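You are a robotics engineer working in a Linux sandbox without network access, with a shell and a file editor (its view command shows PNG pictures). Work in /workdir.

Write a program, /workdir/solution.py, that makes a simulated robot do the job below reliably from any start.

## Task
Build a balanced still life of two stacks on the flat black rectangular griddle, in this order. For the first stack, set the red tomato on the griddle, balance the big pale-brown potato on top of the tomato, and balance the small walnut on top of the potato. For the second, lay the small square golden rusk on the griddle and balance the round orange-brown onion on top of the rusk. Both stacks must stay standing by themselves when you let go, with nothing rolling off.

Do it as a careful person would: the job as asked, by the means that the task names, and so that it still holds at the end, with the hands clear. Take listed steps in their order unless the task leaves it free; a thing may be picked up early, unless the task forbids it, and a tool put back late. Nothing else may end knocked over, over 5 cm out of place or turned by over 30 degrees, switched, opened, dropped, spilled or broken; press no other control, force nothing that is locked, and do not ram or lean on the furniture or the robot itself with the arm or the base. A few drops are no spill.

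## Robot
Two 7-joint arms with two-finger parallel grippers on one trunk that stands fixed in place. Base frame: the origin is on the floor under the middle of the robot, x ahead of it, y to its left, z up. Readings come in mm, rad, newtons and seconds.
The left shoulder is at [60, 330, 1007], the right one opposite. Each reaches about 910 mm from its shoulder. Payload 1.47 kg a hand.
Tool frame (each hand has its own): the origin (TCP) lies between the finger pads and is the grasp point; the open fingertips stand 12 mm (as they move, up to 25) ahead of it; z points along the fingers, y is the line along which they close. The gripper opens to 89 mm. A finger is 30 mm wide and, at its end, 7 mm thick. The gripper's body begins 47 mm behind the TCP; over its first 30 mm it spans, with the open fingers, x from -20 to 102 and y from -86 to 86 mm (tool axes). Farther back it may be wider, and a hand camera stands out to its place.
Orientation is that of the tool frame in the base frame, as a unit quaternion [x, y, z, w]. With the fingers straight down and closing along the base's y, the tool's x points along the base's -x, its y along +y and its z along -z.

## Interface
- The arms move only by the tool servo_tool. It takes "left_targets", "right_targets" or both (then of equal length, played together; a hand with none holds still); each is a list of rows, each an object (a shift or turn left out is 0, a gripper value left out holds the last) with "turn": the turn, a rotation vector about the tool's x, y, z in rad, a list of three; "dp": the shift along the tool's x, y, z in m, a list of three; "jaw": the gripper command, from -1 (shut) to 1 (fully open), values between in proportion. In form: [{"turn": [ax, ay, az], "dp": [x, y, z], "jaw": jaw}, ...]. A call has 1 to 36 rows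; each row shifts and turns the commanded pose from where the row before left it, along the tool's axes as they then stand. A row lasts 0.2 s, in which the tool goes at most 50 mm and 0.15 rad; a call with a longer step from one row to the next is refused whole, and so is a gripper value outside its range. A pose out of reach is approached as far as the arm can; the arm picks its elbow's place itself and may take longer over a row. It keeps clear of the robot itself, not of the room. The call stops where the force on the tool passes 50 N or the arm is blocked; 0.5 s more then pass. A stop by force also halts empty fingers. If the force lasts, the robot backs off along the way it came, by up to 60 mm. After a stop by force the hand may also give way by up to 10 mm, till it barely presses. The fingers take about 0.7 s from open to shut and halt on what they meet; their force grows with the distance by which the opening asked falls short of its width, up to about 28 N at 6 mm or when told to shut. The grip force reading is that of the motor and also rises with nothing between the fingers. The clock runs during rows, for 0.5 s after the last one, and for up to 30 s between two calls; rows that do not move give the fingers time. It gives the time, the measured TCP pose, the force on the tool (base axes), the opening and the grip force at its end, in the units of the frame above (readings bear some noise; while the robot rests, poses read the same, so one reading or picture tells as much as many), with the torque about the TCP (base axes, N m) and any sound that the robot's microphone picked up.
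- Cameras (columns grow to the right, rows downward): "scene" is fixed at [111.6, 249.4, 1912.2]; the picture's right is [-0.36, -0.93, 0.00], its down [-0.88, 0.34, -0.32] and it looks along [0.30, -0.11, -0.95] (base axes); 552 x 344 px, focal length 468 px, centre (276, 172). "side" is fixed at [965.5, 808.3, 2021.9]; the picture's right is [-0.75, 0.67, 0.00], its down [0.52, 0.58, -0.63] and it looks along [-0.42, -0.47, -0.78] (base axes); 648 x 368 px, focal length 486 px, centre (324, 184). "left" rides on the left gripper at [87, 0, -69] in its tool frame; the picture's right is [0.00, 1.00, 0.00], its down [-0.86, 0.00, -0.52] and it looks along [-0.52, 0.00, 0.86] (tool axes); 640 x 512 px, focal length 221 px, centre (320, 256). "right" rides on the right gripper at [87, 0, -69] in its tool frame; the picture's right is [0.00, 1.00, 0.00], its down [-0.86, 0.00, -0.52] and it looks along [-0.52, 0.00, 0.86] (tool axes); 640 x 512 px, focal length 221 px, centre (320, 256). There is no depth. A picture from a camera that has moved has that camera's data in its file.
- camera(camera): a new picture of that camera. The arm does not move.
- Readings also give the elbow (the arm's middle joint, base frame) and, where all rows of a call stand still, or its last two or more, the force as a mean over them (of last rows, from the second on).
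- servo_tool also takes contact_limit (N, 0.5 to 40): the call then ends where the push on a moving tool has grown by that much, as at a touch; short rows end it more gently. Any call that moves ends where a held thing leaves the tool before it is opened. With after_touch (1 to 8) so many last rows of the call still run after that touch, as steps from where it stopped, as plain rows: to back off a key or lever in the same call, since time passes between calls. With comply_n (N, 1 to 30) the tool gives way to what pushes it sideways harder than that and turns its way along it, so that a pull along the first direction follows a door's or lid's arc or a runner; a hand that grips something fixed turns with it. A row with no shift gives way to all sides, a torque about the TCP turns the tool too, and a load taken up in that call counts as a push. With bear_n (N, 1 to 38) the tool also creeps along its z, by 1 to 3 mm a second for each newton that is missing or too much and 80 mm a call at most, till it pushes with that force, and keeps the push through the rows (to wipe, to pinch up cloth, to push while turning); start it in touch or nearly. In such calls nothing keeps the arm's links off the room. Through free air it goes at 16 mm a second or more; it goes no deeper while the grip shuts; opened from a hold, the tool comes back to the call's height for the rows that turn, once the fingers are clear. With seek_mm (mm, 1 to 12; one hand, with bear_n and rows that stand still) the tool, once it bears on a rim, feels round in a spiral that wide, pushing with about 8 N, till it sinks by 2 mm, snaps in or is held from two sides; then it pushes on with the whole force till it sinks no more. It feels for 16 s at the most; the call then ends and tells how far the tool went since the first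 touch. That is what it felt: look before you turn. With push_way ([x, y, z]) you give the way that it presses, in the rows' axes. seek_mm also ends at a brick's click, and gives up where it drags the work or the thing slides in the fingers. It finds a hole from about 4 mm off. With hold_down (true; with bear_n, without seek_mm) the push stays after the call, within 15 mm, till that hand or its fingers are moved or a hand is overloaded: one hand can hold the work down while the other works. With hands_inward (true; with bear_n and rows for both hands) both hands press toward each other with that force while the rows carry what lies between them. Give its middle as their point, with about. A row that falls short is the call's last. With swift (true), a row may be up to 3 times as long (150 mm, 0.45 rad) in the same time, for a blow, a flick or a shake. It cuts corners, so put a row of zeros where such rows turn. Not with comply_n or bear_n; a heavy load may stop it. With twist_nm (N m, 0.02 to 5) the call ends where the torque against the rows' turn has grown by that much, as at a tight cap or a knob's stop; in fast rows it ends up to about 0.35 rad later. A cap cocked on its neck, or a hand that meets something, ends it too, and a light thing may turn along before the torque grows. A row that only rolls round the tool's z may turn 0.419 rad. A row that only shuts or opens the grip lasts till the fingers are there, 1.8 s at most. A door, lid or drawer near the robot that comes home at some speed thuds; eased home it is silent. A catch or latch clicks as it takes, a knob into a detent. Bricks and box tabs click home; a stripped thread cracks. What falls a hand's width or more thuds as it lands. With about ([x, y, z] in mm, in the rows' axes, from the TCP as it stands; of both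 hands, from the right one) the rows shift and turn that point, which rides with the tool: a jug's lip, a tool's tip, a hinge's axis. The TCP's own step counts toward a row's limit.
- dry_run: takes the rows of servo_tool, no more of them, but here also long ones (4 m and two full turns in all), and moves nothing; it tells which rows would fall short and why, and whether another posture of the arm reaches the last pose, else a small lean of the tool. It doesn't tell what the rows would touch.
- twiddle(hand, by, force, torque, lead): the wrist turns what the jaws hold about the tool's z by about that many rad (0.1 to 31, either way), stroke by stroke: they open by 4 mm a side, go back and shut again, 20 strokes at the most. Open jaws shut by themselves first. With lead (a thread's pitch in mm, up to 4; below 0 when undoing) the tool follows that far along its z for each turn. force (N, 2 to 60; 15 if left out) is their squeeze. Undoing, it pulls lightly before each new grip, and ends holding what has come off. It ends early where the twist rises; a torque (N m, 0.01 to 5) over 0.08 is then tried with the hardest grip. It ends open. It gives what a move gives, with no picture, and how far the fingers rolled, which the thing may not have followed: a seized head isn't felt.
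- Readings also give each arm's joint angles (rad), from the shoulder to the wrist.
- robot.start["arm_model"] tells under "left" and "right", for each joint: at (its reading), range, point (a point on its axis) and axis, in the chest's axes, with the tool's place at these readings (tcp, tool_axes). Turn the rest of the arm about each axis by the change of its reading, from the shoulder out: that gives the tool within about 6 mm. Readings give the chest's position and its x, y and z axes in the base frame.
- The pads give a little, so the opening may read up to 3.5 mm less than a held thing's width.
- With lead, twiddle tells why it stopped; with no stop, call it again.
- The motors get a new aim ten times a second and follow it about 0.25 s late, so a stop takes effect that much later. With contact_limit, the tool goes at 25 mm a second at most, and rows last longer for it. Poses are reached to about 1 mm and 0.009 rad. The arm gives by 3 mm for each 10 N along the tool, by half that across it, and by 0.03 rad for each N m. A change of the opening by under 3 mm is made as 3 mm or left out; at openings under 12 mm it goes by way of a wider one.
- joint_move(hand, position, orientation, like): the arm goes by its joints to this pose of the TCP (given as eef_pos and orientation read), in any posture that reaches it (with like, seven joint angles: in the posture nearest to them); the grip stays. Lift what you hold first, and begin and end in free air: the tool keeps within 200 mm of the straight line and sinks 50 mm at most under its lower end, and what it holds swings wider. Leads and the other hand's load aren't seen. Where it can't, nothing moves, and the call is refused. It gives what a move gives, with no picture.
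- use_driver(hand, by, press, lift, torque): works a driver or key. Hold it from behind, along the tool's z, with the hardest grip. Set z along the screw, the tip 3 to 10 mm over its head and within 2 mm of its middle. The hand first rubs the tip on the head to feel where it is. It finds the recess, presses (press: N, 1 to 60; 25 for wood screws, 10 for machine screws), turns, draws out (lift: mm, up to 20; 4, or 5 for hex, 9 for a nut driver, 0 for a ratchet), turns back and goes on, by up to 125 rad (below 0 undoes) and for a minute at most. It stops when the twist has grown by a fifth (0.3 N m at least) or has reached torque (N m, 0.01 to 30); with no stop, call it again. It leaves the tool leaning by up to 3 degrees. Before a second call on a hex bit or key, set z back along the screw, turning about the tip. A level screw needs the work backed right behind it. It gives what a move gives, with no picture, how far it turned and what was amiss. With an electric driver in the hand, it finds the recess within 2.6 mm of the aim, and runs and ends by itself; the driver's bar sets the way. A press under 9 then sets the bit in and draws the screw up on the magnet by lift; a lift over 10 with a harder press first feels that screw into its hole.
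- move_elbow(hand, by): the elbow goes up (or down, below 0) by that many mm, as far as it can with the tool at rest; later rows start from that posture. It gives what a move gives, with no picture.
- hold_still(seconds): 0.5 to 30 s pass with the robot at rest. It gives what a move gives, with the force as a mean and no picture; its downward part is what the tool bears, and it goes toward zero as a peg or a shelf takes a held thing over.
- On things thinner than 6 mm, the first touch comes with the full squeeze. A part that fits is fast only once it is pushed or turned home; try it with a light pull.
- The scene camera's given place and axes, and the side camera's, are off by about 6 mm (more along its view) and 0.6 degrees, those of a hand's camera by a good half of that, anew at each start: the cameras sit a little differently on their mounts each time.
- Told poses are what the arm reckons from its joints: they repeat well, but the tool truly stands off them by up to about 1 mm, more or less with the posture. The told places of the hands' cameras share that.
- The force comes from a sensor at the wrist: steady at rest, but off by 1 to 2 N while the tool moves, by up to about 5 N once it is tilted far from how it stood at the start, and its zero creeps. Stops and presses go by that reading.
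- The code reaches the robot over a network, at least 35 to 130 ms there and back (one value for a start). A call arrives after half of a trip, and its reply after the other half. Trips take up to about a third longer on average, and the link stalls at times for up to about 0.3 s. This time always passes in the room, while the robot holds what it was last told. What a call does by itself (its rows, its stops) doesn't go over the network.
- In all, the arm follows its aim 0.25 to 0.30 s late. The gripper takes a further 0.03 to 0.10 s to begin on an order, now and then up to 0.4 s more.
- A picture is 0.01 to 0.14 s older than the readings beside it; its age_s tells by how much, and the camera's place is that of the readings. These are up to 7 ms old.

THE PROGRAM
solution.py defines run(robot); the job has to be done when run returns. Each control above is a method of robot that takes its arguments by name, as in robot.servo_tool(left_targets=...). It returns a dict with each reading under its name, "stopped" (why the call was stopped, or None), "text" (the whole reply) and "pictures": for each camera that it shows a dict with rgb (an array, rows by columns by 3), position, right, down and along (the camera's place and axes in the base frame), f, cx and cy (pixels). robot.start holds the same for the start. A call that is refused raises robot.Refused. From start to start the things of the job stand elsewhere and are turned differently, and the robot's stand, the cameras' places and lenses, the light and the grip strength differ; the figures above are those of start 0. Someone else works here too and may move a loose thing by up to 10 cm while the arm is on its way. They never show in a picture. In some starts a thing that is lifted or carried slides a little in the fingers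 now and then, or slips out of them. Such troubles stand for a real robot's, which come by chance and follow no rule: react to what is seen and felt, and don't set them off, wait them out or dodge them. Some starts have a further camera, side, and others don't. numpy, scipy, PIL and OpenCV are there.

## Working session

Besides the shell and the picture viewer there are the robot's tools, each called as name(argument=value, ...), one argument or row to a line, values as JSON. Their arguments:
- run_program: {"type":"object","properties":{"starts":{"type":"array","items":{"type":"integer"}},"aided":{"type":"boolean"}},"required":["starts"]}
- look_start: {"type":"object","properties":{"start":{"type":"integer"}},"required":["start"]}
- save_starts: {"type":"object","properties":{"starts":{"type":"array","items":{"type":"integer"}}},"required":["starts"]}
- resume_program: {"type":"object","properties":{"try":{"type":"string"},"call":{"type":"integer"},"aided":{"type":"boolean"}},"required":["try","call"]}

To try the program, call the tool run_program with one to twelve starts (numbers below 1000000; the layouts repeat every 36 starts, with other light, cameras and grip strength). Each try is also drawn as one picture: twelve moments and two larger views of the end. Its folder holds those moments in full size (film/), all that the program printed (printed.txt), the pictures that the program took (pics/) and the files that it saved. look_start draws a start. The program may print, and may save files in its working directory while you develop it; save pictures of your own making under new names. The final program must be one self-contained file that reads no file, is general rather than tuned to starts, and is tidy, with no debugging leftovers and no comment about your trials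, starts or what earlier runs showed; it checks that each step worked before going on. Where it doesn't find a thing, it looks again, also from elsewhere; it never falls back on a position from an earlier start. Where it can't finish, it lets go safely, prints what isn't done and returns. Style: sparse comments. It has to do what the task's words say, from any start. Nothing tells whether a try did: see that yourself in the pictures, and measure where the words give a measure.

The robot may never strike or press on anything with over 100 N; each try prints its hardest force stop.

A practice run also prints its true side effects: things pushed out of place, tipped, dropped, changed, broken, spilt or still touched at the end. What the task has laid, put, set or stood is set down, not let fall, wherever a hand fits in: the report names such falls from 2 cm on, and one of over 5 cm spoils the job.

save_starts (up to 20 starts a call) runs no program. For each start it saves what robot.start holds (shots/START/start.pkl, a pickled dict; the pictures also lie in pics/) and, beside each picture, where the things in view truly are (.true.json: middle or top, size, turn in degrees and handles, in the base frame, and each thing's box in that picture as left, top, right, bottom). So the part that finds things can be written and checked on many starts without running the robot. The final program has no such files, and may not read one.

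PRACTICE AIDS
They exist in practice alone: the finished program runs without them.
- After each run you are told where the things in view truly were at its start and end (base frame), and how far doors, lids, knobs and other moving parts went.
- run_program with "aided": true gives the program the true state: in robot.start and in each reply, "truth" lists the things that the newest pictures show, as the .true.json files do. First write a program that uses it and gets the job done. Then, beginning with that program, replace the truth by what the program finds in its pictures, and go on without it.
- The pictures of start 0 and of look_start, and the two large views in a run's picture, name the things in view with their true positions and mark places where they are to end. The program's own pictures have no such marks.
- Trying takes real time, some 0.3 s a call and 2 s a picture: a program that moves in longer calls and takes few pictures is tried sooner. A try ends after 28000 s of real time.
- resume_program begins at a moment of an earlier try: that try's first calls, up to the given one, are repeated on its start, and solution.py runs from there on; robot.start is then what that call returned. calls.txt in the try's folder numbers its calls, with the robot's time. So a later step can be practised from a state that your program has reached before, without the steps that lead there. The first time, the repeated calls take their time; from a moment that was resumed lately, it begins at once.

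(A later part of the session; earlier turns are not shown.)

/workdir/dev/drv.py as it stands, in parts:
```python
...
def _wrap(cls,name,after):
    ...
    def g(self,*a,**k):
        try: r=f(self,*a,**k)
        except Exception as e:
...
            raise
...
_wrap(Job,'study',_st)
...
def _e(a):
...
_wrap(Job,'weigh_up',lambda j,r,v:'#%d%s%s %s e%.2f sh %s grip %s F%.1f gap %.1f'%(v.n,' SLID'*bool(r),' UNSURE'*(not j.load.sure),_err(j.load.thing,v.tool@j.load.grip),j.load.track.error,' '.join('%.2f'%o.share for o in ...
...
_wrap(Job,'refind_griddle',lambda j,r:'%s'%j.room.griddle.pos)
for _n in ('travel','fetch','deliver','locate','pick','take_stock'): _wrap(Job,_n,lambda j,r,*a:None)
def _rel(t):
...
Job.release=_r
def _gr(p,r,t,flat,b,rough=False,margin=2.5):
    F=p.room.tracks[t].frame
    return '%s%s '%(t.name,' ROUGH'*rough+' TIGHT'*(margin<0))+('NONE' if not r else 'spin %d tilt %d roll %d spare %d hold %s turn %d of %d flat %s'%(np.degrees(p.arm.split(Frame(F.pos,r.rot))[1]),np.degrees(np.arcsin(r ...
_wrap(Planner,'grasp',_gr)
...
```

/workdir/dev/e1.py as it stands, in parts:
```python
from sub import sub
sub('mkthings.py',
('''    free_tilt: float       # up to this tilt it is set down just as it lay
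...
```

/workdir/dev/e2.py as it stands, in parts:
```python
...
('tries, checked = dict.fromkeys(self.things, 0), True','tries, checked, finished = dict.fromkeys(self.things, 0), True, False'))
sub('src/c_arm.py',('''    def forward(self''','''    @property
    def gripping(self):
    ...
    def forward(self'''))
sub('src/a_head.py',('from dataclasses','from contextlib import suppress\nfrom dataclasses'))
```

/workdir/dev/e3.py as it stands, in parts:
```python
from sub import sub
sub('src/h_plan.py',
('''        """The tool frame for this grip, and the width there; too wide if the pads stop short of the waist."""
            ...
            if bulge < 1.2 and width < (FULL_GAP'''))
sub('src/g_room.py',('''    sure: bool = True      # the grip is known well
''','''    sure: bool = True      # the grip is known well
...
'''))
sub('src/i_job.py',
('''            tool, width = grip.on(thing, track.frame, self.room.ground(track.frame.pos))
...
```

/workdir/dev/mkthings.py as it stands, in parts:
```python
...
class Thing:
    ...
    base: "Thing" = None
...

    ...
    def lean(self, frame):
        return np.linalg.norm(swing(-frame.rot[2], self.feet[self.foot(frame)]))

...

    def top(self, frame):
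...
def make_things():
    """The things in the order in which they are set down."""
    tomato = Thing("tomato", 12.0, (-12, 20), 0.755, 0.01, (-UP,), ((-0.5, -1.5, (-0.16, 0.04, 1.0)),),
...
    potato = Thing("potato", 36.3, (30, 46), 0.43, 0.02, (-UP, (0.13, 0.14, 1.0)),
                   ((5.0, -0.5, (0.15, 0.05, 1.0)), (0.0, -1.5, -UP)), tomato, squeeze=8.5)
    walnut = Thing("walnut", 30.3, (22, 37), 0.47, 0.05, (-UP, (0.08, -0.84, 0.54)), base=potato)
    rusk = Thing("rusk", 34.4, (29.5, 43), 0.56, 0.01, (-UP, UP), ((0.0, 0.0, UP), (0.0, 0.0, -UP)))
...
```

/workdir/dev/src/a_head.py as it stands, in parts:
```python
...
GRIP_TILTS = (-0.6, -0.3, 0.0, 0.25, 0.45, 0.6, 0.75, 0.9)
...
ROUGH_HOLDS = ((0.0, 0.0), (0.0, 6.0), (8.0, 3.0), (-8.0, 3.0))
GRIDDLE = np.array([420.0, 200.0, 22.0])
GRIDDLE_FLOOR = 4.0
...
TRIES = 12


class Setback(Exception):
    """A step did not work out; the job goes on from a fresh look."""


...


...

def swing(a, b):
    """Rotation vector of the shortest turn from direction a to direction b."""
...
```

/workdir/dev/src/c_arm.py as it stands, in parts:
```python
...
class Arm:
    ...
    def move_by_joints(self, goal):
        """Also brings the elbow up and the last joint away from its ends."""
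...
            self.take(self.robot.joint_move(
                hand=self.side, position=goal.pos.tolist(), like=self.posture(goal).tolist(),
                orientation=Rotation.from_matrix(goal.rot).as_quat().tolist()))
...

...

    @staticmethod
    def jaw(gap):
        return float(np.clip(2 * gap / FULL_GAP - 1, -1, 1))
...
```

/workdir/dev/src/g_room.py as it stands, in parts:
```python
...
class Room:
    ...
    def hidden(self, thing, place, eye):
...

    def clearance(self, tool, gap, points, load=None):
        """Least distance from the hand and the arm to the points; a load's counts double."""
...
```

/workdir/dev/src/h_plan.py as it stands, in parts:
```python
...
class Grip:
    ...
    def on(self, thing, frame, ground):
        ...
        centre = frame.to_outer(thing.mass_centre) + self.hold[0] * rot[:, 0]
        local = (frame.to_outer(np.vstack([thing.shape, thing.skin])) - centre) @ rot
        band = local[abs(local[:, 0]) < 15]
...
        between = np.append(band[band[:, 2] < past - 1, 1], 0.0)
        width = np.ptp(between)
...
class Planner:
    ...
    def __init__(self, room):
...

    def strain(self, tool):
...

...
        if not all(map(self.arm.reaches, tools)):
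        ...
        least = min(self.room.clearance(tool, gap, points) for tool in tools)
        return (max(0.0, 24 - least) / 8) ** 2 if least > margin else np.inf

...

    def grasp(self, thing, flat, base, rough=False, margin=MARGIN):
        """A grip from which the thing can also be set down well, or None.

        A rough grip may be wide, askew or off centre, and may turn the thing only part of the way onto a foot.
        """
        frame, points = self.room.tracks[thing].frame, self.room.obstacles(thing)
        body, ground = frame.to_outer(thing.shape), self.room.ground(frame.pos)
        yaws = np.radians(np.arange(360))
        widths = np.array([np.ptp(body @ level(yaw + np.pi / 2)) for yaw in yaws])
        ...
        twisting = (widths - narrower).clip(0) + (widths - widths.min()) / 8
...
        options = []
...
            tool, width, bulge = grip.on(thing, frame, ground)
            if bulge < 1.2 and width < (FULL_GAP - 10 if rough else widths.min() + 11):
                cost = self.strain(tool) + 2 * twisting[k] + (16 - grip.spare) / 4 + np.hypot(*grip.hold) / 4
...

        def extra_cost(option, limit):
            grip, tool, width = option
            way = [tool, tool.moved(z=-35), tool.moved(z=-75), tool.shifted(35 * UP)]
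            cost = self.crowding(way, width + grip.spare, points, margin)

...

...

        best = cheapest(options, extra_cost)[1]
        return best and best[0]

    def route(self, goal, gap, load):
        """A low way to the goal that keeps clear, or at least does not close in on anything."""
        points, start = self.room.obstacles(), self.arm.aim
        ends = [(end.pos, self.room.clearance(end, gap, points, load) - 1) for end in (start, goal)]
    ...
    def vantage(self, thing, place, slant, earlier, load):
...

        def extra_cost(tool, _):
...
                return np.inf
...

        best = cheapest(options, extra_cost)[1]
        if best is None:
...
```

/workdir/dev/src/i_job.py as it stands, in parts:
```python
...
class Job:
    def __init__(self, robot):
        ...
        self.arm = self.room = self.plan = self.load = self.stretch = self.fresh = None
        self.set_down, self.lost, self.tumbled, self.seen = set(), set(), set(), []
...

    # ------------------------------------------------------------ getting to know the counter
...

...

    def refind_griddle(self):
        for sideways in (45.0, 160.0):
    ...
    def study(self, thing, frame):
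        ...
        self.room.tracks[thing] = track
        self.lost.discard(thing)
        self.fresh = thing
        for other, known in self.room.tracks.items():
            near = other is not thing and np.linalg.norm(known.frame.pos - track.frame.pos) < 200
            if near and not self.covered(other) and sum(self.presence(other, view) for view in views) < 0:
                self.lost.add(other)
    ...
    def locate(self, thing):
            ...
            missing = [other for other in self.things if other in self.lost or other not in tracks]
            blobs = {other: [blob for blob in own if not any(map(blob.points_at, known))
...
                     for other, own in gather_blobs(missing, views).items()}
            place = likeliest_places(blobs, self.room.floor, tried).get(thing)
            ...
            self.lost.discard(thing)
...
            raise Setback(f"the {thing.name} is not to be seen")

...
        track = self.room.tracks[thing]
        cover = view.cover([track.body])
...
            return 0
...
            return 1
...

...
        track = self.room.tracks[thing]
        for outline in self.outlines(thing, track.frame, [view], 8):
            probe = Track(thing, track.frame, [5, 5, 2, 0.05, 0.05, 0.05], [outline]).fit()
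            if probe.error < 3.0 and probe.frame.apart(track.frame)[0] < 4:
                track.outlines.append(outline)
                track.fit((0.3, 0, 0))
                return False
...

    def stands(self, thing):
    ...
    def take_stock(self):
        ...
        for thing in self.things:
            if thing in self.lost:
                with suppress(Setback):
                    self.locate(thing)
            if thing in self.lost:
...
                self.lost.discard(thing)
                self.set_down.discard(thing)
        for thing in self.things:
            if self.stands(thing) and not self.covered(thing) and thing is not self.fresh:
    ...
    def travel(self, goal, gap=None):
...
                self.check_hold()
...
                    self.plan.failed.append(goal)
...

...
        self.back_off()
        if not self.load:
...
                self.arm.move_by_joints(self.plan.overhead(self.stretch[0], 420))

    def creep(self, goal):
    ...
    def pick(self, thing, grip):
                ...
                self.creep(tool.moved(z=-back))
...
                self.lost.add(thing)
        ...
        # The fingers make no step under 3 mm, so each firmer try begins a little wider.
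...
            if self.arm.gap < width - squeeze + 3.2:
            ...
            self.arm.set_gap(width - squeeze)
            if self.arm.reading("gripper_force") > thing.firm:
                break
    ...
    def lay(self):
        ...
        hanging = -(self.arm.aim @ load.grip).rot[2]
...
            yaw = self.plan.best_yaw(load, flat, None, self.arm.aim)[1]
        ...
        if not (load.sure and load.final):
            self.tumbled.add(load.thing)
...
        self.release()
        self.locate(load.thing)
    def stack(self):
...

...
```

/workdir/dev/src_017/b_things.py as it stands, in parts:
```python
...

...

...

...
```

```bash
cd /workdir/dev; cat > x3.py <<'E'
from sub import sub
sub('mkthings.py',
('    soft: bool = False','    squeeze: float = 4.0   # how far under its width the fingers are told to close\n    firm: float = 10.0     # grip force that is enough'),
('(-0.16, 0.04, 1.0)),), soft=True)','(-0.16, 0.04, 1.0)),),\n                   squeeze=2.6, firm=4.5)'),
('(0.0, -1.5, -UP)), tomato)','(0.0, -1.5, -UP)), tomato, squeeze=8.5)'),
('(0.11, -0.95, 0.29)','(0.08, -0.84, 0.54)'),
('''    def underside(self, frame, share=1.0):
        """The direction in its own axes that points down once it is turned that share of the way onto a foot."""
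        down = -frame.rot[2]
        return down if self.lean(frame) < 0.1 else turned(share * swing(down, self.feet[self.foot(frame)])) @ down
''','''    def undersides(self, frame, partial):
        """Directions in its own axes that could be made to point down, each with how far it is from a foot."""
        down, lean = -frame.rot[2], self.lean(frame)
        if lean < 0.1 or not partial:
            return [(0.0, down if lean < 0.1 else self.feet[self.foot(frame)])]
        turns = [swing(down, foot) for foot in self.feet]
        ways = [turned(share * turn) @ down for turn in turns
                for share in np.linspace(0, 1, int(np.linalg.norm(turn) / 0.2) + 2)]
        return [(np.arccos(min(1.0, (self.feet @ way).max())), way) for way in ways]
'''))
sub('src/a_head.py',('ROUGH_HOLDS =','ROUGH_ROLLS = (0.0, -0.4, 0.4)\nROUGH_HOLDS ='),
('GRIDDLE_FLOOR = 4.0\n','GRIDDLE_FLOOR = 4.0\nTRIES = 12\n'),
('''the job goes on from a fresh look."""
''','''the job goes on from a fresh look."""


TROUBLES = (Setback, ValueError, LookupError, cv2.error)
'''))
sub('src/c_arm.py',('''    @staticmethod
    def jaw(''','''    def raise_elbow(self):
        """The servo lets the elbow drift sideways and down; this brings it back on top."""
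        wrist = self.forward(self.reading("joint angles"))[1][5]
        sag = self.elbow(wrist)[2] - self.reading("elbow")[2]
        if sag > 15:
            with suppress(self.robot.Refused):
                self.take(self.robot.move_elbow(hand=self.side, by=float(sag)))

    @staticmethod
    def jaw('''),
('''        try:
            self.take(self.robot.joint_move(''','''        with suppress(self.robot.Refused):
            self.take(self.robot.joint_move('''),
('''        except self.robot.Refused:
            pass
''',''))
sub('src/g_room.py',('''    def clearance(self''','''    def hidden(self, thing, place, eye, points=None):
        """Whether something stands in the line of sight to the thing."""
        around = (self.obstacles(thing) if points is None else points) - place
        back = unit(eye - place)
        in_line = np.linalg.norm(np.cross(around, back), axis=1) < thing.width / 2
        return (in_line & (around @ back > 0) & (around[:, 2] > 0)).any()

    def clearance(self'''))
sub('src/h_plan.py',
('''        room_below = (centre[2] - ground - 5.0 - 15.5 * abs(rot[2, 0])) / -rot[2, 2]
        past = min(room_below, max(9.0, 0.2 * thing.width) - self.hold[1])
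        local = (frame.to_outer(np.vstack([thing.shape, thing.skin])) - centre) @ rot
        band = local[abs(local[:, 0]) < 15]
''','''        local = (frame.to_outer(np.vstack([thing.shape, thing.skin])) - centre) @ rot
        band = local[abs(local[:, 0]) < 15]
        corner = abs(rot[2, :2]) @ [15.5, (np.ptp(band[:, 1]) + self.spare) / 2 + 7]
        past = min((centre[2] - ground - 5.0 - corner) / -rot[2, 2], max(9.0, 0.2 * thing.width) - self.hold[1])
'''),
('''        self.room, self.arm, self.failed = room, room.arm, []
''','''        self.room, self.arm, self.failed, self.tilted = room, room.arm, [], []
'''),
('''    def crowding(self, tools, gap, points):''','''    def crowding(self, tools, gap, points, margin=MARGIN):'''),
('''if least > 2.5 else''','''if least > margin else'''),
('''base, rough=False):''','''base, rough=False, margin=MARGIN):'''),
('''A rough grip may be wide or off centre,''','''A rough grip may be wide, askew or off centre,'''),
('''        body, ground, lean = frame.to_outer(thing.shape), self.room.ground(frame.pos), thing.lean(frame)
''','''        body, ground = frame.to_outer(thing.shape), self.room.ground(frame.pos)
'''),
('''        styles = [(hold, 11) for hold in ROUGH_HOLDS] if rough else [((0, 0), 16), ((0, 0), 10)]
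        options = []
        for k, tilt, style in product((widths.argmin() + np.arange(0, 360, 10)) % 360, GRIP_TILTS, styles):
            grip = Grip(tool_axes(yaws[k], tilt), *style)
''','''        styles = product(ROUGH_ROLLS, ROUGH_HOLDS, [11]) if rough else product([0], [(0, 0)], [16, 10])
        options = []
        for (roll, *style), k, tilt in product(styles, (widths.argmin() + np.arange(0, 360, 10)) % 360, GRIP_TILTS):
            grip = Grip(tool_axes(yaws[k], tilt) @ turned([roll, 0, 0]), *style)
'''),
('''                options.append((cost, (grip, tool, width)))

''','''                options.append((cost + 2 * abs(roll), (grip, tool, width)))
        earlier = [way for other, way in self.tilted if other is thing]
        turns = [(12 * left + 6 * sum(way @ old > 0.98 for old in earlier) * (left > 0.1), way)
                 for left, way in thing.undersides(frame, rough)]

'''),
('''width + grip.spare, points)''','''width + grip.spare, points, margin)'''),
('''            shares = np.linspace(0, 1, int(lean / 0.2) + 2) if rough and lean > 0.1 else [1.0]
            turns = [(cost + 12 * lean * (1 - share), thing.underside(frame, share)) for share in shares]
            cost, grip.underside = cheapest(turns, landing_cost, limit)
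            return cost
''','''            landing, grip.underside = cheapest(turns, landing_cost, limit - cost) if cost < limit else (0.0, None)
            return cost + landing
'''),
('''        around = self.room.obstacles(thing) - place
        around = around[around[:, 2] > 0]

        def extra_cost(tool, _):
            back = unit(tool.to_outer(CAMERA_IN_TOOL) - place)
            hiding = (np.linalg.norm(np.cross(around, back), axis=1) < thing.width / 2) & (around @ back > 0)
            return np.inf if self.room.clearance(tool, FULL_GAP, points, load) < 28 else 2.0 * hiding.any()
''','''
        def extra_cost(tool, _):
            if self.room.clearance(tool, FULL_GAP, points, load) < 28:
                return np.inf
            return 2.0 * self.room.hidden(thing, place, tool.to_outer(CAMERA_IN_TOOL))
'''))
sub('src/g_room.py',(', eye, points=None):',', eye):'),('''        around = (self.obstacles(thing) if points is None else points) - place
        back = unit(eye - place)
''','''        around, back = self.obstacles(thing) - place, unit(eye - place)
'''))
sub('src/a_head.py',('TRIES = 12\n','MARGIN = 2.5\nTRIES = 12\n'))
sub('src/i_job.py',
('''set(), set(), set(), []
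''','''set(), set(), set(), []
        self.tries = dict.fromkeys(self.things, 0)
'''),
('''    def refind_griddle(self):''','''    def in_work_area(self, place):
        ahead = (place - self.arm.shoulder) @ level(self.arm.bearing(self.stretch[1]))
        return ahead > 100 and np.linalg.norm(np.linspace(*self.stretch, 8) - place, axis=1).min() < 330

    def refind_griddle(self):'''),
('''sum(self.evidence(other, view) for view in views) < 0:''','''sum(self.presence(other, view) for view in views) < 0:'''),
('''            blobs = {other: [blob for blob in own if not any(map(blob.points_at, known))]
''','''            blobs = {other: [blob for blob in own if not any(map(blob.points_at, known))
                             and self.in_work_area(blob.on_plane(self.room.floor + other.rest_height))]
'''),
('''            self.lost.discard(thing)
            raise Setback(f"the {thing.name} is not to be seen")
''','''            self.lost.discard(thing)
            self.tries[thing] += 3
            raise Setback(f"the {thing.name} is not to be seen")
'''),
('''    def evidence(self, thing, view, refine=False):
        """1 if the view shows the thing where it is thought to be, -1 if it is not there, 0 if it is hidden."""
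        track = self.room.tracks[thing]
''','''    def presence(self, thing, view):
        """1 if the thing's colour shows where it is thought to be, -1 if not, 0 if that place is hidden."""
        track = self.room.tracks[thing]
        cover = view.cover([track.body])
        shown = cover & view.unhidden & (1 - view.cover(self.others(thing, view), 3))
        if shown.sum() < 0.5 * cover.sum() + 50:
            return 0
        if (shown & colour_mask(thing, view, 7.0)).sum() > 0.65 * shown.sum():
            return 1
        return 0 if self.room.hidden(thing, track.frame.pos, view.eye) else -1

    def moved(self, thing, view):
        """Whether this close view shows that the thing has moved; else the view refines its track."""
        track = self.room.tracks[thing]
'''),
('''                if refine:
                    track.outlines.append(outline)
                    track.fit((0.3, 0, 0))
                return 1
        cover = view.cover([track.body])
        open_to_view = cover & view.unhidden & (1 - view.cover(self.others(thing, view), 3))
        return -int(open_to_view.sum() > 0.5 * cover.sum() + 50)
''','''                track.outlines.append(outline)
                track.fit((0.3, 0, 0))
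                return False
        return self.presence(thing, view) != 0
'''),
('''            if thing in self.lost:
                with suppress(Setback):
                    self.locate(thing)
''','''            if thing in self.lost:
                with suppress(Setback):
                    self.locate(thing)
            if thing in self.lost:
                self.tries[thing] += 3
                self.lost.discard(thing)
                self.set_down.discard(thing)
'''),
('''        for tool in self.plan.route(goal, max(self.arm.gap, gap or 0.0), self.load):
            if self.arm.move(tool, 25 if self.load else 45, gap):
                continue
            self.check_hold()
            if self.arm.reply["stopped"] or not self.arm.move(tool, 20):
                self.plan.failed.append(goal)
                raise Setback(f"the arm did not get there ({self.arm.reply['stopped'] or 'out of reach'})")
''','''        arm = self.arm
        for end in self.plan.route(goal, max(arm.gap, gap or 0.0), self.load):
            parts = int(abs(arm.split(end)[1] - arm.split(arm.aim)[1]) / 1.2) + 1
            for tool in arm.between(arm.aim, end, np.linspace(0, 1, parts + 1)[1:]):
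                arrived = arm.move(tool, 25 if self.load else 45, gap)
                self.check_hold()
                stopped = arm.reply["stopped"]
                if not stopped:
                    arm.raise_elbow()
                if stopped or not (arrived or arm.move(tool, 20)):
                    self.plan.failed.append(goal)
                    self.unwind()
                    raise Setback(f"the arm did not get there ({stopped or 'out of reach'})")

    def unwind(self):
        """Rises clear of everything and takes the usual posture again."""
        self.back_off()
        if not self.load:
            self.arm.move(self.arm.within_reach(Frame(np.r_[self.arm.aim.pos[:2], self.room.floor + 300],
                                                      self.arm.aim.rot)), 30)
            if self.arm.tool.pos[2] > self.room.floor + 260:
                self.arm.move_by_joints(self.plan.overhead(self.stretch[0], 420))
'''),
('''            if self.evidence(thing, self.arm.look(), refine=True) < 0:''','''            if self.moved(thing, self.arm.look()):'''),
('''        if self.evidence(thing.base, view, refine=True) < 0:''','''        if self.moved(thing.base, view):'''),
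('''        for squeeze in (2.6, 3.8, 5.2, 7.0, 9.0) if thing.soft else (4.0, 7.5, 11.0):''','''        for squeeze in thing.squeeze + np.array([0.0, 1.2, 2.6, 4.4, 6.4]):'''),
('''(4.5 if thing.soft else 10.0)''','''thing.firm'''),
('''        for load.underside in [load.underside] * load.sure + [hanging, load.grip.rot[2]]:''','''        for load.underside in (load.underside if load.sure else hanging, hanging, load.grip.rot[2]):'''),
('''            self.tumbled.add(load.thing)
        self.release()''','''            self.tumbled.add(load.thing)
            self.plan.tilted.append((load.thing, load.underside))
        self.release()'''),
('''        for other in sorted(distances, key=distances.get):
            if distances[other] > 120:
                break
            if other is not thing:
                self.locate(other)
            grip = self.plan.grasp(other, self.plan.free_spot(other, other is not thing), None, rough=True)
''','''        near = [other for other in sorted(distances, key=distances.get) if distances[other] < 120]
        # Obstacles are mapped on the large side, so as a last resort the hand feels its way in.
        for margin, other in product((MARGIN, -5.0), near):
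            if other is not self.fresh:
                self.locate(other)
            grip = self.plan.grasp(other, self.plan.free_spot(other, other is not thing), None, True, margin)
'''),
('''        raise Setback(f"there is no room to take the {thing.name}")''','''        self.tries[thing] += 3
        raise Setback(f"there is no room to take the {thing.name}")'''),
('''        tries, checked, finished = dict.fromkeys(self.things, 0), True, False
''','''        checked, finished = True, False
'''),
('''and tries[thing] < 10''','''and self.tries[thing] < TRIES'''),
('''                    tries[due[0]] += 1''','''                    self.tries[due[0]] += 1'''),
('''except (Setback, self.robot.Refused) as''','''except (*TROUBLES, self.robot.Refused) as'''),
('''except (Setback, robot.Refused) as''','''except (*TROUBLES, robot.Refused) as'''),
)
sub('drv.py',
('''_wrap(Job,'evidence',lambda j,r,t,v,refine=False:(r<0 or refine) and '#%d %s %s'%(v.n,r,_trk(j,t)))''',
'''_wrap(Job,'presence',lambda j,r,t,v:r<0 and '#%d %s %s'%(v.n,r,_trk(j,t)))
_wrap(Job,'moved',lambda j,r,t,v:'#%d %s %s'%(v.n,r,_trk(j,t)))
_re=Arm.raise_elbow
def _e(a):
    e,t,c=a.reading('elbow'),a.tool,a.reply['clock']; _re(a)
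    if a.reply['clock']!=c: _log('elbow',e.round(),a.reading('elbow')-e,'tool',a.tool.pos-t.pos,'%.3f %.1fs'%(t.apart(a.tool)[1],a.reply['clock']-c),a.reply['stopped'])
Arm.raise_elbow=_e'''),
('''        except Setback as e:
            if not hasattr(e,'told'): _log(name,'SETBACK',e); e.told=1''','''        except Exception as e:
            if not hasattr(e,'told'): _log(name,'SETBACK',e if isinstance(e,Setback) else 'BUG '+traceback.format_exc()); e.told=1'''),
('rough=False):','rough=False,margin=2.5):'),("' ROUGH'*rough)","' ROUGH'*rough+' TIGHT'*(margin<0))"),
("'spin %d tilt %d spare","'spin %d tilt %d roll %d spare"),("np.degrees(np.arcsin(r.rot[2,0])),r.spare","np.degrees(np.arcsin(r.rot[2,0])),np.degrees(np.arcsin(r.rot[2,1])),r.spare"),
("'locate','pick')","'locate','pick','take_stock')"))
E
python x3.py && python mkthings.py && sh build.sh drv.py && cat > x4.py <<'E'
from t_plan import *
def upto(d,s,n):
    T,room,plan=world(d,s); P=pickle.load(open(f'/workdir/runs/{d}/pics.pkl','rb'))
    for p in P[:n+1]:
        if p.get('study'):
            name,pos,R=p['study']; t=[t for t in T if t.name==name][0]; room.tracks[t]=Track(t,Frame(pos,R),LOOSE)
    return t,room,plan
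for d,s,n in (('017_start11',11,91),('017_start10',10,97),('017_start10',10,87),('017_start16',16,52),('017_start12',12,52),('017_start12',12,102),('017_start12',12,271),('017_start14',14,33)):
    t,room,plan=upto(d,s,n); F=room.tracks[t].frame
    for rep in range(2):
      for m in (2.5,-5):
        t0=time.time(); g=plan.grasp(t,plan.free_spot(t),None,True,m)
        if g: break
      tool,w,_=g.on(t,F,room.ground(F.pos))
      print(d,t.name,m,'tilt %d roll %d'%(np.degrees(np.arcsin(g.rot[2,0])),np.degrees(np.arcsin(g.rot[2,1]))),g.hold,'w %d lean %d left %d'%(w,np.degrees(t.lean(F)),np.degrees(np.arccos(min(1,(t.feet@g.underside).max())))),g.underside,'cl %.1f'%room.clearance(tool,w+11,room.obstacles(t)),'%.1fs'%(time.time()-t0))
      plan.tilted.append((t,g.underside))
E
python x4.py
```

```text
017_start11 walnut -5 tilt -17 roll 0 (0.0, 0.0) w 33 lean 3 left 3 [ 0.03 -0.83  0.56] cl -0.9 5.1s
017_start11 walnut -5 tilt -17 roll 0 (0.0, 0.0) w 33 lean 3 left 3 [ 0.03 -0.83  0.56] cl -0.9 4.9s
017_start10 potato 2.5 tilt -17 roll -21 (0.0, 0.0) w 58 lean 74 left 21 [ 0.05 -0.22  0.97] cl 29.7 1.1s
017_start10 potato 2.5 tilt 0 roll -22 (0.0, 0.0) w 59 lean 74 left 42 [-0.04 -0.55  0.83] cl 33.0 2.6s
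017_start10 potato 2.5 tilt -17 roll -21 (0.0, 0.0) w 58 lean 75 left 21 [ 0.05 -0.23  0.97] cl 17.9 2.4s
017_start10 potato 2.5 tilt -17 roll -21 (0.0, 0.0) w 58 lean 75 left 42 [-0.04 -0.56  0.83] cl 17.9 4.7s
017_start16 potato 2.5 tilt -17 roll 21 (0.0, 0.0) w 60 lean 66 left 22 [-0.11  0.36 -0.93] cl 14.3 1.5s
017_start16 potato 2.5 tilt 0 roll 0 (0.0, 0.0) w 54 lean 66 left 44 [-0.2   0.67 -0.71] cl 20.1 2.2s
017_start12 potato 2.5 tilt 25 roll 20 (0.0, 0.0) w 62 lean 45 left 11 [ 0.04  0.19 -0.98] cl 40.0 1.9s
017_start12 potato 2.5 tilt 0 roll 0 (0.0, 0.0) w 58 lean 45 left 33 [ 0.11  0.55 -0.83] cl 20.2 3.8s
017_start12 walnut 2.5 tilt 42 roll 0 (0.0, 0.0) w 34 lean 93 left 41 [ 0.2  -0.27  0.94] cl 40.0 3.9s
017_start12 walnut 2.5 tilt 14 roll 0 (0.0, 6.0) w 30 lean 93 left 62 [0.22 0.09 0.97] cl 23.9 3.8s
017_start12 onion 2.5 tilt 14 roll 22 (0.0, 0.0) w 62 lean 52 left 10 [ 0.33  0.01 -0.94] cl 11.7 10.9s
017_start12 onion 2.5 tilt 14 roll 22 (0.0, 0.0) w 62 lean 52 left 0 [ 0.17 -0.06 -0.98] cl 14.3 9.0s
017_start14 tomato 2.5 tilt 25 roll 20 (0.0, 0.0) w 48 lean 167 left 111 [-0.85  0.37  0.37] cl 19.5 9.6s
017_start14 tomato 2.5 tilt 14 roll 0 (0.0, 0.0) w 49 lean 167 left 133 [-0.66  0.29  0.69] cl 21.5 9.3s
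```

```bash
cd /workdir/dev; cat > x3.py <<'E'
from sub import sub
sub('src/h_plan.py',
('''        earlier = [way for other, way in self.tilted if other is thing]
        turns = [(12 * left + 6 * sum(way @ old > 0.98 for old in earlier) * (left > 0.1), way)
                 for left, way in thing.undersides(frame, rough)]
''','''        turns = [(left * (12 + 24 * self.futile(thing, -frame.rot[2], way)), way)
                 for left, way in thing.undersides(frame, rough)]
'''),
('''        best = cheapest(options, extra_cost)[1]
        return best and best[0]

    def route''','''        best = cheapest(options, extra_cost)[1]
        if best and rough:
            self.tilted.append((thing, -frame.rot[2], best[0].underside))
        return best and best[0]

    def route'''),
('''    def grasp(self''','''    def futile(self, thing, down, underside):
        """How often the thing has been turned at least that far that way, and has rolled back."""
        return sum(other is thing and old @ down > 0.97
                   and angle(down, underside) + angle(underside, way) < angle(down, way) + 0.15
                   for other, old, way in self.tilted)

    def grasp(self'''))
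sub('src/i_job.py',('''            self.plan.tilted.append((load.thing, load.underside))
''',''))
sub('src/a_head.py',('''def swing(a, b):''','''def angle_between(a, b):
    return np.arccos(np.clip(a @ b, -1, 1))


def swing(a, b):'''))
sub('src/h_plan.py',('''        return sum(other is thing and old @ down > 0.97
                   and angle(down, underside) + angle(underside, way) < angle(down, way) + 0.15
                   for other, old, way in self.tilted)
''','''        ways = [way for other, old, way in self.tilted if other is thing and old @ down > 0.97]
        turn = angle_between(down, underside)
        return sum(turn + angle_between(underside, way) < angle_between(down, way) + 0.15 for way in ways)
'''))
sub('mkthings.py',('np.arccos(min(1.0, (self.feet @ way).max()))','angle_between(self.feet, way).min()'),
('np.linalg.norm(swing(-frame.rot[2], self.feet[self.foot(frame)]))','angle_between(self.feet, -frame.rot[2]).min()'))
sub('x4.py',("      plan.tilted.append((t,g.underside))\n",""),(",('017_start12',12,271),('017_start14',14,33)",""))
E
python x3.py && python mkthings.py && sh build.sh drv.py && python x4.py; cat > x5.py <<'E'
from rl import *
# replay of neighbour checks: presence() against the truth
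class J(Job):
    def __init__(s): s.lost=set(); s.load=None
import collections; C=collections.Counter()
for d in ('017_start12','017_start16','017_start7','017_start10'):
    r=Run(d); R=pickle.load(open(r.d+'/room.pkl','rb')); j=J(); j.room=Room(None,890.); j.room.tall=R['tall']; j.room.griddle=Frame(*R['griddle'])
    for n,p in enumerate(r.P[:150]):
        if n<22 or p['tag']!='views_of' or n%2: continue
        v=r.view(n); j.room.tracks={t:Track(t,r.truth(n,k),LOOSE) for k,t in TH.items()}
        for k,t in TH.items():
            F=j.room.tracks[t].frame
            if np.linalg.norm(F.pos-v.eye)>400 or not any(q['name']==NAMES[k] and q['tilt']<20 for q in p['truth']): continue
            a=j.presence(t,v); C['same',a]+=1
            if a<0: print(d,n,k)
            j.room.tracks[t]=Track(t,F.shifted(25*level(n)),LOOSE); C['25mm',j.presence(t,v)]+=1; j.room.tracks[t]=Track(t,F,LOOSE)
print(sorted(C.items()))
E
python x5.py
```

```text
017_start11 walnut -5 tilt -17 roll 0 (0.0, 0.0) w 33 lean 3 left 3 [ 0.03 -0.83  0.56] cl -0.9 4.9s
017_start11 walnut -5 tilt -17 roll 0 (0.0, 0.0) w 33 lean 3 left 3 [ 0.03 -0.83  0.56] cl -0.9 4.9s
017_start10 potato 2.5 tilt -17 roll -21 (0.0, 0.0) w 58 lean 74 left 21 [ 0.05 -0.22  0.97] cl 29.7 1.1s
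017_start10 potato 2.5 tilt 25 roll 20 (0.0, 0.0) w 63 lean 74 left 10 [ 0.09 -0.04  1.  ] cl 29.9 3.3s
017_start10 potato 2.5 tilt -17 roll -21 (0.0, 0.0) w 58 lean 75 left 21 [ 0.05 -0.23  0.97] cl 17.9 2.4s
017_start10 potato 2.5 tilt -17 roll -21 (8.0, 3.0) w 60 lean 75 left 10 [ 0.09 -0.05  1.  ] cl 14.3 6.1s
017_start16 potato 2.5 tilt -17 roll 21 (0.0, 0.0) w 60 lean 66 left 22 [-0.11  0.36 -0.93] cl 14.3 1.5s
017_start16 potato 2.5 tilt 0 roll -22 (0.0, 0.0) w 48 lean 66 left 53 [-0.12  0.86  0.5 ] cl 20.6 4.8s
017_start12 potato 2.5 tilt 25 roll 20 (0.0, 0.0) w 62 lean 45 left 11 [ 0.04  0.19 -0.98] cl 40.0 1.8s
017_start12 potato 2.5 tilt 0 roll 22 (0.0, 0.0) w 64 lean 45 left 0 [ 0. -0. -1.] cl 32.9 4.2s
017_start12 walnut 2.5 tilt 42 roll 0 (0.0, 0.0) w 34 lean 93 left 41 [ 0.2  -0.27  0.94] cl 40.0 4.2s
017_start12 walnut 2.5 tilt 0 roll 0 (0.0, 0.0) w 30 lean 93 left 103 [0.24 0.72 0.65] cl 40.0 4.2s
[(('25mm', -1), 174), (('25mm', 0), 197), (('25mm', 1), 53), (('same', 0), 162), (('same', 1), 262)]
```

```bash
cd /workdir/dev; cat > flip.py <<'E'

# ---- practice: on some starts only the second foot of potato and walnut counts, on the others drops are injected
_i2=Job.__init__
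def _i3(self,robot):
    _i2(self,robot)
    if int(round(robot.start['left_eef_pos'][0]*10))%2:
        _DROP.clear(); _log('FLIP mode')
        for t in self.things[1:3]: t.feet=t.feet[1:]; t.seats=t.seats[1:]
Job.__init__=_i3
E
sh build.sh drv.py drop.py flip.py; python - <<'E'
from common import *
print([(s,int(round(load(s)[0]['left_eef_pos'][0]*10))%2) for s in range(17,36)])
E
```

```text
[(17, 0), (18, 0), (19, 0), (20, 1), (21, 1), (22, 1), (23, 0), (24, 0), (25, 1), (26, 1), (27, 0), (28, 0), (29, 0), (30, 1), (31, 0), (32, 0), (33, 0), (34, 1), (35, 1)]
```

run_program(
  starts=[17,18,19,20,22,23,26,30],
  aided=true,
)

```text
start 17: the program ran to its end; ended at 1374 s after 766 calls; force stops 0; side effects: walnut was dropped, not set down; picture: runs/018_start17/film.png
truly, at the start (base frame, mm): tomato middle [263.0, 226.0, 911.0], turned -150.0 degrees; iron griddle middle [550.0, 230.0, 901.0], turned 0.0 degrees; potato middle [279.0, 141.0, 914.0], turned 0.0 degrees; walnut middle [269.0, 330.0, 905.0], turned 0.0 degrees; hard rusk middle [675.0, 387.0, 902.0], turned -94.0 degrees; onion middle [832.0, 367.0, 920.0], turned 50.0 degrees; roaster lid middle [380.0, 500.0, 1005.0], turned -160.0 degrees; oval roaster middle [380.0, 500.0, 923.0], turned -160.0 degrees; stock pot middle [705.0, 590.0, 975.0], turned 10.0 degrees
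truly, at the end (base frame, mm): tomato middle [414.0, 270.0, 915.0], turned -175.0 degrees; iron griddle middle [550.0, 230.0, 901.0], turned 0.0 degrees; potato middle [417.0, 270.0, 961.0], turned 150.0 degrees; walnut middle [417.0, 273.0, 995.0], turned 7.0 degrees; hard rusk middle [589.0, 229.0, 906.0], turned -30.0 degrees; onion middle [588.0, 229.0, 948.0], turned 31.0 degrees; roaster lid middle [380.0, 500.0, 1005.0], turned -160.0 degrees; oval roaster middle [380.0, 500.0, 923.0], turned -160.0 degrees
truly, parts that move: cooker igniter button slides from 0 (shut) to 5 (open) mm: -0 at the start, -0 to -0 on the way, -0 at the end; front left ring knob turns from 0 (shut) to 180 (open) degrees: -0 at the start, -0 to -0 on the way, -0 at the end; back left ring knob turns from 0 (shut) to 180 (open) degrees: -0 at the start, -0 to -0 on the way, -0 at the end; back right ring knob turns from 0 (shut) to 180 (open) degrees: -0 at the start, -0 to -0 on the way, -0 at the end
Setback: the tomato slipped out of the fingers
Setback: the potato slipped out of the fingers
Setback: the walnut slipped out of the fingers
Setback: there is no clear way
Setback: the rusk slipped out of the fingers
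Setback: the onion slipped out of the fingers
Both stacks stand.

start 18: the program ran to its end; ended at 1209 s after 702 calls; force stops 0; side effects: walnut on the floor; walnut was dropped, not set down; picture: runs/018_start18/film.png
truly, at the start (base frame, mm): tomato middle [290.0, 249.0, 911.0], turned -125.0 degrees; iron griddle middle [552.0, 186.0, 901.0], turned -2.0 degrees; potato middle [263.0, 117.0, 914.0], turned -102.0 degrees; walnut middle [269.0, 338.0, 905.0], turned 0.0 degrees; hard rusk middle [735.0, 381.0, 902.0], turned -140.0 degrees; onion middle [821.0, 380.0, 920.0], turned 9.0 degrees; roaster lid middle [380.0, 508.0, 1005.0], turned -160.0 degrees; oval roaster middle [380.0, 508.0, 923.0], turned -160.0 degrees; oven knob middle [629.0, -360.0, 745.0], turned to -0.0 degrees (shut 0.0, open 210.0); front right ring knob middle [629.0, -285.0, 745.0], turned to -0.0 degrees (shut 0.0, open 180.0); back right ring knob middle [629.0, -210.0, 745.0], turned to -0.0 degrees (shut 0.0, open 180.0); back left ring knob middle [629.0, -135.0, 745.0], turned to -0.0 degrees (shut 0.0, open 180.0)
truly, at the end (base frame, mm): tomato middle [444.0, 192.0, 915.0], turned -137.0 degrees; iron griddle middle [552.0, 186.0, 901.0], turned -2.0 degrees; potato middle [446.0, 193.0, 961.0], turned -165.0 degrees; walnut middle [155.0, 330.0, 12.0], turned -77.0 degrees; hard rusk middle [621.0, 181.0, 906.0], turned 179.0 degrees; onion middle [621.0, 181.0, 948.0], turned 1.0 degrees; roaster lid middle [380.0, 508.0, 1005.0], turned -160.0 degrees; oval roaster middle [380.0, 508.0, 923.0], turned -160.0 degrees
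truly, parts that move: oven knob turns from 0 (shut) to 210 (open) degrees: -0 at the start, -0 to -0 on the way, -0 at the end; front right ring knob turns from 0 (shut) to 180 (open) degrees: -0 at the start, -0 to -0 on the way, -0 at the end; back right ring knob turns from 0 (shut) to 180 (open) degrees: -0 at the start, -0 to -0 on the way, -0 at the end; back left ring knob turns from 0 (shut) to 180 (open) degrees: -0 at the start, -0 to -0 on the way, -0 at the end; cooker igniter button slides from 0 (shut) to 5 (open) mm: -0 at the start, -0 to -0 on the way, -0 at the end; front left ring knob turns from 0 (shut) to 180 (open) degrees: -0 at the start, -0 to -0 on the way, -0 at the end
Setback: the tomato slipped out of the fingers
Setback: the potato slipped out of the fingers
Setback: the walnut slipped out of the fingers
Setback: the walnut is not to be seen
Setback: the walnut is not to be seen
Setback: the rusk slipped out of the fingers
Setback: the onion slipped out of the fingers
Not in place: walnut

start 19: the program ran to its end; ended at 1404 s after 815 calls; force stops 0; side effects: none; picture: runs/018_start19/film.png
truly, at the start (base frame, mm): tomato middle [255.0, 265.0, 911.0], turned 136.0 degrees; iron griddle middle [550.0, 232.0, 901.0], turned 0.0 degrees; potato middle [269.0, 172.0, 914.0], turned -172.0 degrees; walnut middle [269.0, 332.0, 905.0], turned 0.0 degrees; hard rusk middle [711.0, 394.0, 902.0], turned -102.0 degrees; onion middle [801.0, 381.0, 920.0], turned 97.0 degrees; roaster lid middle [380.0, 502.0, 1005.0], turned -160.0 degrees; oval roaster middle [380.0, 502.0, 923.0], turned -160.0 degrees; stock pot middle [705.0, 592.0, 975.0], turned 10.0 degrees
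truly, at the end (base frame, mm): tomato middle [441.0, 230.0, 915.0], turned -92.0 degrees; iron griddle middle [550.0, 232.0, 901.0], turned 0.0 degrees; potato middle [613.0, 233.0, 916.0], turned -56.0 degrees; walnut middle [269.0, 332.0, 905.0], turned 0.0 degrees; hard rusk middle [697.0, 199.0, 906.0], turned -137.0 degrees; onion middle [699.0, 199.0, 948.0], turned 148.0 degrees; roaster lid middle [380.0, 502.0, 1005.0], turned -160.0 degrees; oval roaster middle [380.0, 502.0, 923.0], turned -160.0 degrees
truly, parts that move: cooker igniter button slides from 0 (shut) to 5 (open) mm: -0 at the start, -0 to -0 on the way, -0 at the end; front left ring knob turns from 0 (shut) to 180 (open) degrees: -0 at the start, -0 to -0 on the way, -0 at the end; back left ring knob turns from 0 (shut) to 180 (open) degrees: -0 at the start, -0 to -0 on the way, -0 at the end; back right ring knob turns from 0 (shut) to 180 (open) degrees: -0 at the start, -0 to -0 on the way, -0 at the end
Setback: the potato slipped out of the fingers
Setback: the rusk is no longer where it was
Setback: the rusk slipped out of the fingers
Setback: the onion slipped out of the fingers
Not in place: potato, walnut

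start 20: the program ran to its end; ended at 1387 s after 830 calls; force stops 0; side effects: none; picture: runs/018_start20/film.png
truly, at the start (base frame, mm): tomato middle [350.0, -38.0, 911.0], turned 7.0 degrees; iron griddle middle [554.0, -224.0, 901.0], turned -45.0 degrees; potato middle [299.0, -96.0, 914.0], turned -45.0 degrees; walnut middle [426.0, 45.0, 905.0], turned -45.0 degrees; hard rusk middle [764.0, -232.0, 902.0], turned 127.0 degrees; onion middle [852.0, -314.0, 920.0], turned 171.0 degrees; roaster lid middle [624.0, 87.0, 1005.0], turned 155.0 degrees; oval roaster middle [624.0, 87.0, 923.0], turned 155.0 degrees
truly, at the end (base frame, mm): tomato middle [476.0, -145.0, 915.0], turned -43.0 degrees; iron griddle middle [554.0, -224.0, 901.0], turned -45.0 degrees; potato middle [596.0, -269.0, 916.0], turned 57.0 degrees; walnut middle [426.0, 45.0, 905.0], turned -45.0 degrees; hard rusk middle [636.0, -353.0, 906.0], turned 120.0 degrees; onion middle [640.0, -354.0, 948.0], turned 165.0 degrees; roaster lid middle [624.0, 87.0, 1005.0], turned 155.0 degrees
truly, parts that move: front left ring knob turns from 0 (shut) to 180 (open) degrees: -0 at the start, -0 to -0 on the way, -0 at the end; cooker igniter button slides from 0 (shut) to 5 (open) mm: -0 at the start, -0 to -0 on the way, -0 at the end; back left ring knob turns from 0 (shut) to 180 (open) degrees: -0 at the start, -0 to -0 on the way, -0 at the end; back right ring knob turns from 0 (shut) to 180 (open) degrees: -0 at the start, -0 to -0 on the way, -0 at the end
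Not in place: potato, walnut

start 22: the program ran to its end; ended at 1425 s after 757 calls; force stops 0; side effects: none; picture: runs/018_start22/film.png
truly, at the start (base frame, mm): tomato middle [267.0, 277.0, 911.0], turned 19.0 degrees; iron griddle middle [551.0, 223.0, 901.0], turned -4.0 degrees; potato middle [259.0, 206.0, 914.0], turned 180.0 degrees; walnut middle [269.0, 385.0, 905.0], turned 0.0 degrees; hard rusk middle [655.0, 426.0, 902.0], turned 7.0 degrees; onion middle [851.0, 432.0, 920.0], turned 78.0 degrees; roaster lid middle [380.0, 555.0, 1005.0], turned -160.0 degrees; oval roaster middle [380.0, 555.0, 923.0], turned -160.0 degrees; stock pot middle [705.0, 645.0, 975.0], turned 10.0 degrees
truly, at the end (base frame, mm): tomato middle [429.0, 230.0, 915.0], turned 96.0 degrees; iron griddle middle [551.0, 223.0, 901.0], turned -4.0 degrees; potato middle [604.0, 216.0, 916.0], turned 134.0 degrees; walnut middle [269.0, 385.0, 905.0], turned 0.0 degrees; hard rusk middle [693.0, 240.0, 906.0], turned -60.0 degrees; onion middle [693.0, 238.0, 948.0], turned 60.0 degrees; roaster lid middle [380.0, 555.0, 1005.0], turned -160.0 degrees; oval roaster middle [380.0, 555.0, 923.0], turned -160.0 degrees
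truly, parts that move: cooker igniter button slides from 0 (shut) to 5 (open) mm: -0 at the start, -0 to -0 on the way, -0 at the end; front left ring knob turns from 0 (shut) to 180 (open) degrees: -0 at the start, -0 to -0 on the way, -0 at the end; back left ring knob turns from 0 (shut) to 180 (open) degrees: -0 at the start, -0 to -0 on the way, -0 at the end; back right ring knob turns from 0 (shut) to 180 (open) degrees: -0 at the start, -0 to -0 on the way, -0 at the end
Setback: the potato slipped out of the fingers
Not in place: potato, walnut

start 23: the program ran to its end; ended at 1125 s after 625 calls; force stops 0; side effects: none; picture: runs/018_start23/film.png
truly, at the start (base frame, mm): tomato middle [245.0, 244.0, 911.0], turned 23.0 degrees; iron griddle middle [550.0, 230.0, 901.0], turned 0.0 degrees; potato middle [270.0, 106.0, 914.0], turned 122.0 degrees; walnut middle [269.0, 330.0, 905.0], turned 0.0 degrees; hard rusk middle [678.0, 378.0, 902.0], turned 86.0 degrees; onion middle [796.0, 387.0, 920.0], turned 100.0 degrees; roaster lid middle [380.0, 500.0, 1005.0], turned -160.0 degrees; oval roaster middle [380.0, 500.0, 923.0], turned -160.0 degrees
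truly, at the end (base frame, mm): tomato middle [448.0, 222.0, 915.0], turned -33.0 degrees; iron griddle middle [550.0, 230.0, 901.0], turned 0.0 degrees; potato middle [447.0, 223.0, 961.0], turned -74.0 degrees; walnut middle [441.0, 218.0, 997.0], turned 161.0 degrees; hard rusk middle [610.0, 213.0, 906.0], turned 59.0 degrees; onion middle [612.0, 211.0, 948.0], turned -44.0 degrees; roaster lid middle [380.0, 500.0, 1005.0], turned -160.0 degrees; oval roaster middle [380.0, 500.0, 923.0], turned -160.0 degrees
truly, parts that move: cooker igniter button slides from 0 (shut) to 5 (open) mm: -0 at the start, -0 to -0 on the way, -0 at the end; front left ring knob turns from 0 (shut) to 180 (open) degrees: -0 at the start, -0 to -0 on the way, -0 at the end; back left ring knob turns from 0 (shut) to 180 (open) degrees: -0 at the start, -0 to -0 on the way, -0 at the end
Setback: the tomato slipped out of the fingers
Setback: the walnut slipped out of the fingers
Setback: the rusk slipped out of the fingers
Setback: the onion slipped out of the fingers
Both stacks stand.

start 26: the program ran to its end; ended at 1165 s after 658 calls; force stops 0; side effects: none; picture: runs/018_start26/film.png
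truly, at the start (base frame, mm): tomato middle [351.0, 299.0, 911.0], turned 24.0 degrees; iron griddle middle [649.0, 243.0, 901.0], turned -180.0 degrees; potato middle [358.0, 194.0, 914.0], turned 63.0 degrees; walnut middle [319.0, 383.0, 905.0], turned 0.0 degrees; hard rusk middle [719.0, 407.0, 902.0], turned -132.0 degrees; onion middle [816.0, 414.0, 920.0], turned 82.0 degrees; roaster lid middle [430.0, 553.0, 1005.0], turned -160.0 degrees; oval roaster middle [430.0, 553.0, 923.0], turned -160.0 degrees
truly, at the end (base frame, mm): tomato middle [537.0, 244.0, 915.0], turned 90.0 degrees; iron griddle middle [649.0, 243.0, 901.0], turned -180.0 degrees; potato middle [704.0, 245.0, 916.0], turned -56.0 degrees; walnut middle [319.0, 383.0, 905.0], turned 0.0 degrees; hard rusk middle [789.0, 203.0, 906.0], turned -135.0 degrees; onion middle [789.0, 201.0, 948.0], turned 77.0 degrees; roaster lid middle [430.0, 553.0, 1005.0], turned -160.0 degrees; oval roaster middle [430.0, 553.0, 923.0], turned -160.0 degrees
truly, parts that move: cooker igniter button slides from 0 (shut) to 5 (open) mm: -0 at the start, -0 to -0 on the way, -0 at the end; front left ring knob turns from 0 (shut) to 180 (open) degrees: -0 at the start, -0 to -0 on the way, -0 at the end; back left ring knob turns from 0 (shut) to 180 (open) degrees: -0 at the start, -0 to -0 on the way, -0 at the end; back right ring knob turns from 0 (shut) to 180 (open) degrees: -0 at the start, -0 to -0 on the way, -0 at the end; front right ring knob turns from 0 (shut) to 180 (open) degrees: -0 at the start, -0 to -0 on the way, -0 at the end
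Not in place: potato, walnut

start 30: the program ran to its end; ended at 1269 s after 720 calls; force stops 0; side effects: none; picture: runs/018_start30/film.png
truly, at the start (base frame, mm): tomato middle [285.0, 189.0, 911.0], turned 2.0 degrees; iron griddle middle [550.0, 180.0, 901.0], turned 0.0 degrees; potato middle [279.0, 91.0, 914.0], turned 0.0 degrees; walnut middle [269.0, 280.0, 905.0], turned 0.0 degrees; hard rusk middle [721.0, 330.0, 902.0], turned -166.0 degrees; onion middle [807.0, 313.0, 920.0], turned -12.0 degrees; roaster lid middle [383.0, 458.0, 1005.0], turned -161.0 degrees; oval roaster middle [382.0, 457.0, 923.0], turned -161.0 degrees; stock pot middle [705.0, 540.0, 975.0], turned 10.0 degrees
truly, at the end (base frame, mm): tomato middle [444.0, 160.0, 915.0], turned 60.0 degrees; iron griddle middle [550.0, 180.0, 901.0], turned 0.0 degrees; potato middle [605.0, 177.0, 916.0], turned 123.0 degrees; walnut middle [269.0, 280.0, 905.0], turned 0.0 degrees; hard rusk middle [689.0, 209.0, 906.0], turned 119.0 degrees; onion middle [687.0, 209.0, 948.0], turned 0.0 degrees; roaster lid middle [383.0, 458.0, 1005.0], turned -161.0 degrees; oval roaster middle [382.0, 457.0, 923.0], turned -161.0 degrees
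truly, parts that move: cooker igniter button slides from 0 (shut) to 5 (open) mm: -0 at the start, -0 to -0 on the way, -0 at the end; front left ring knob turns from 0 (shut) to 180 (open) degrees: -0 at the start, -0 to -0 on the way, -0 at the end; back left ring knob turns from 0 (shut) to 180 (open) degrees: -0 at the start, -0 to -0 on the way, -0 at the end; back right ring knob turns from 0 (shut) to 180 (open) degrees: -0 at the start, -0 to -0 on the way, -0 at the end
Setback: the potato is no longer where it was
Not in place: potato, walnut
```

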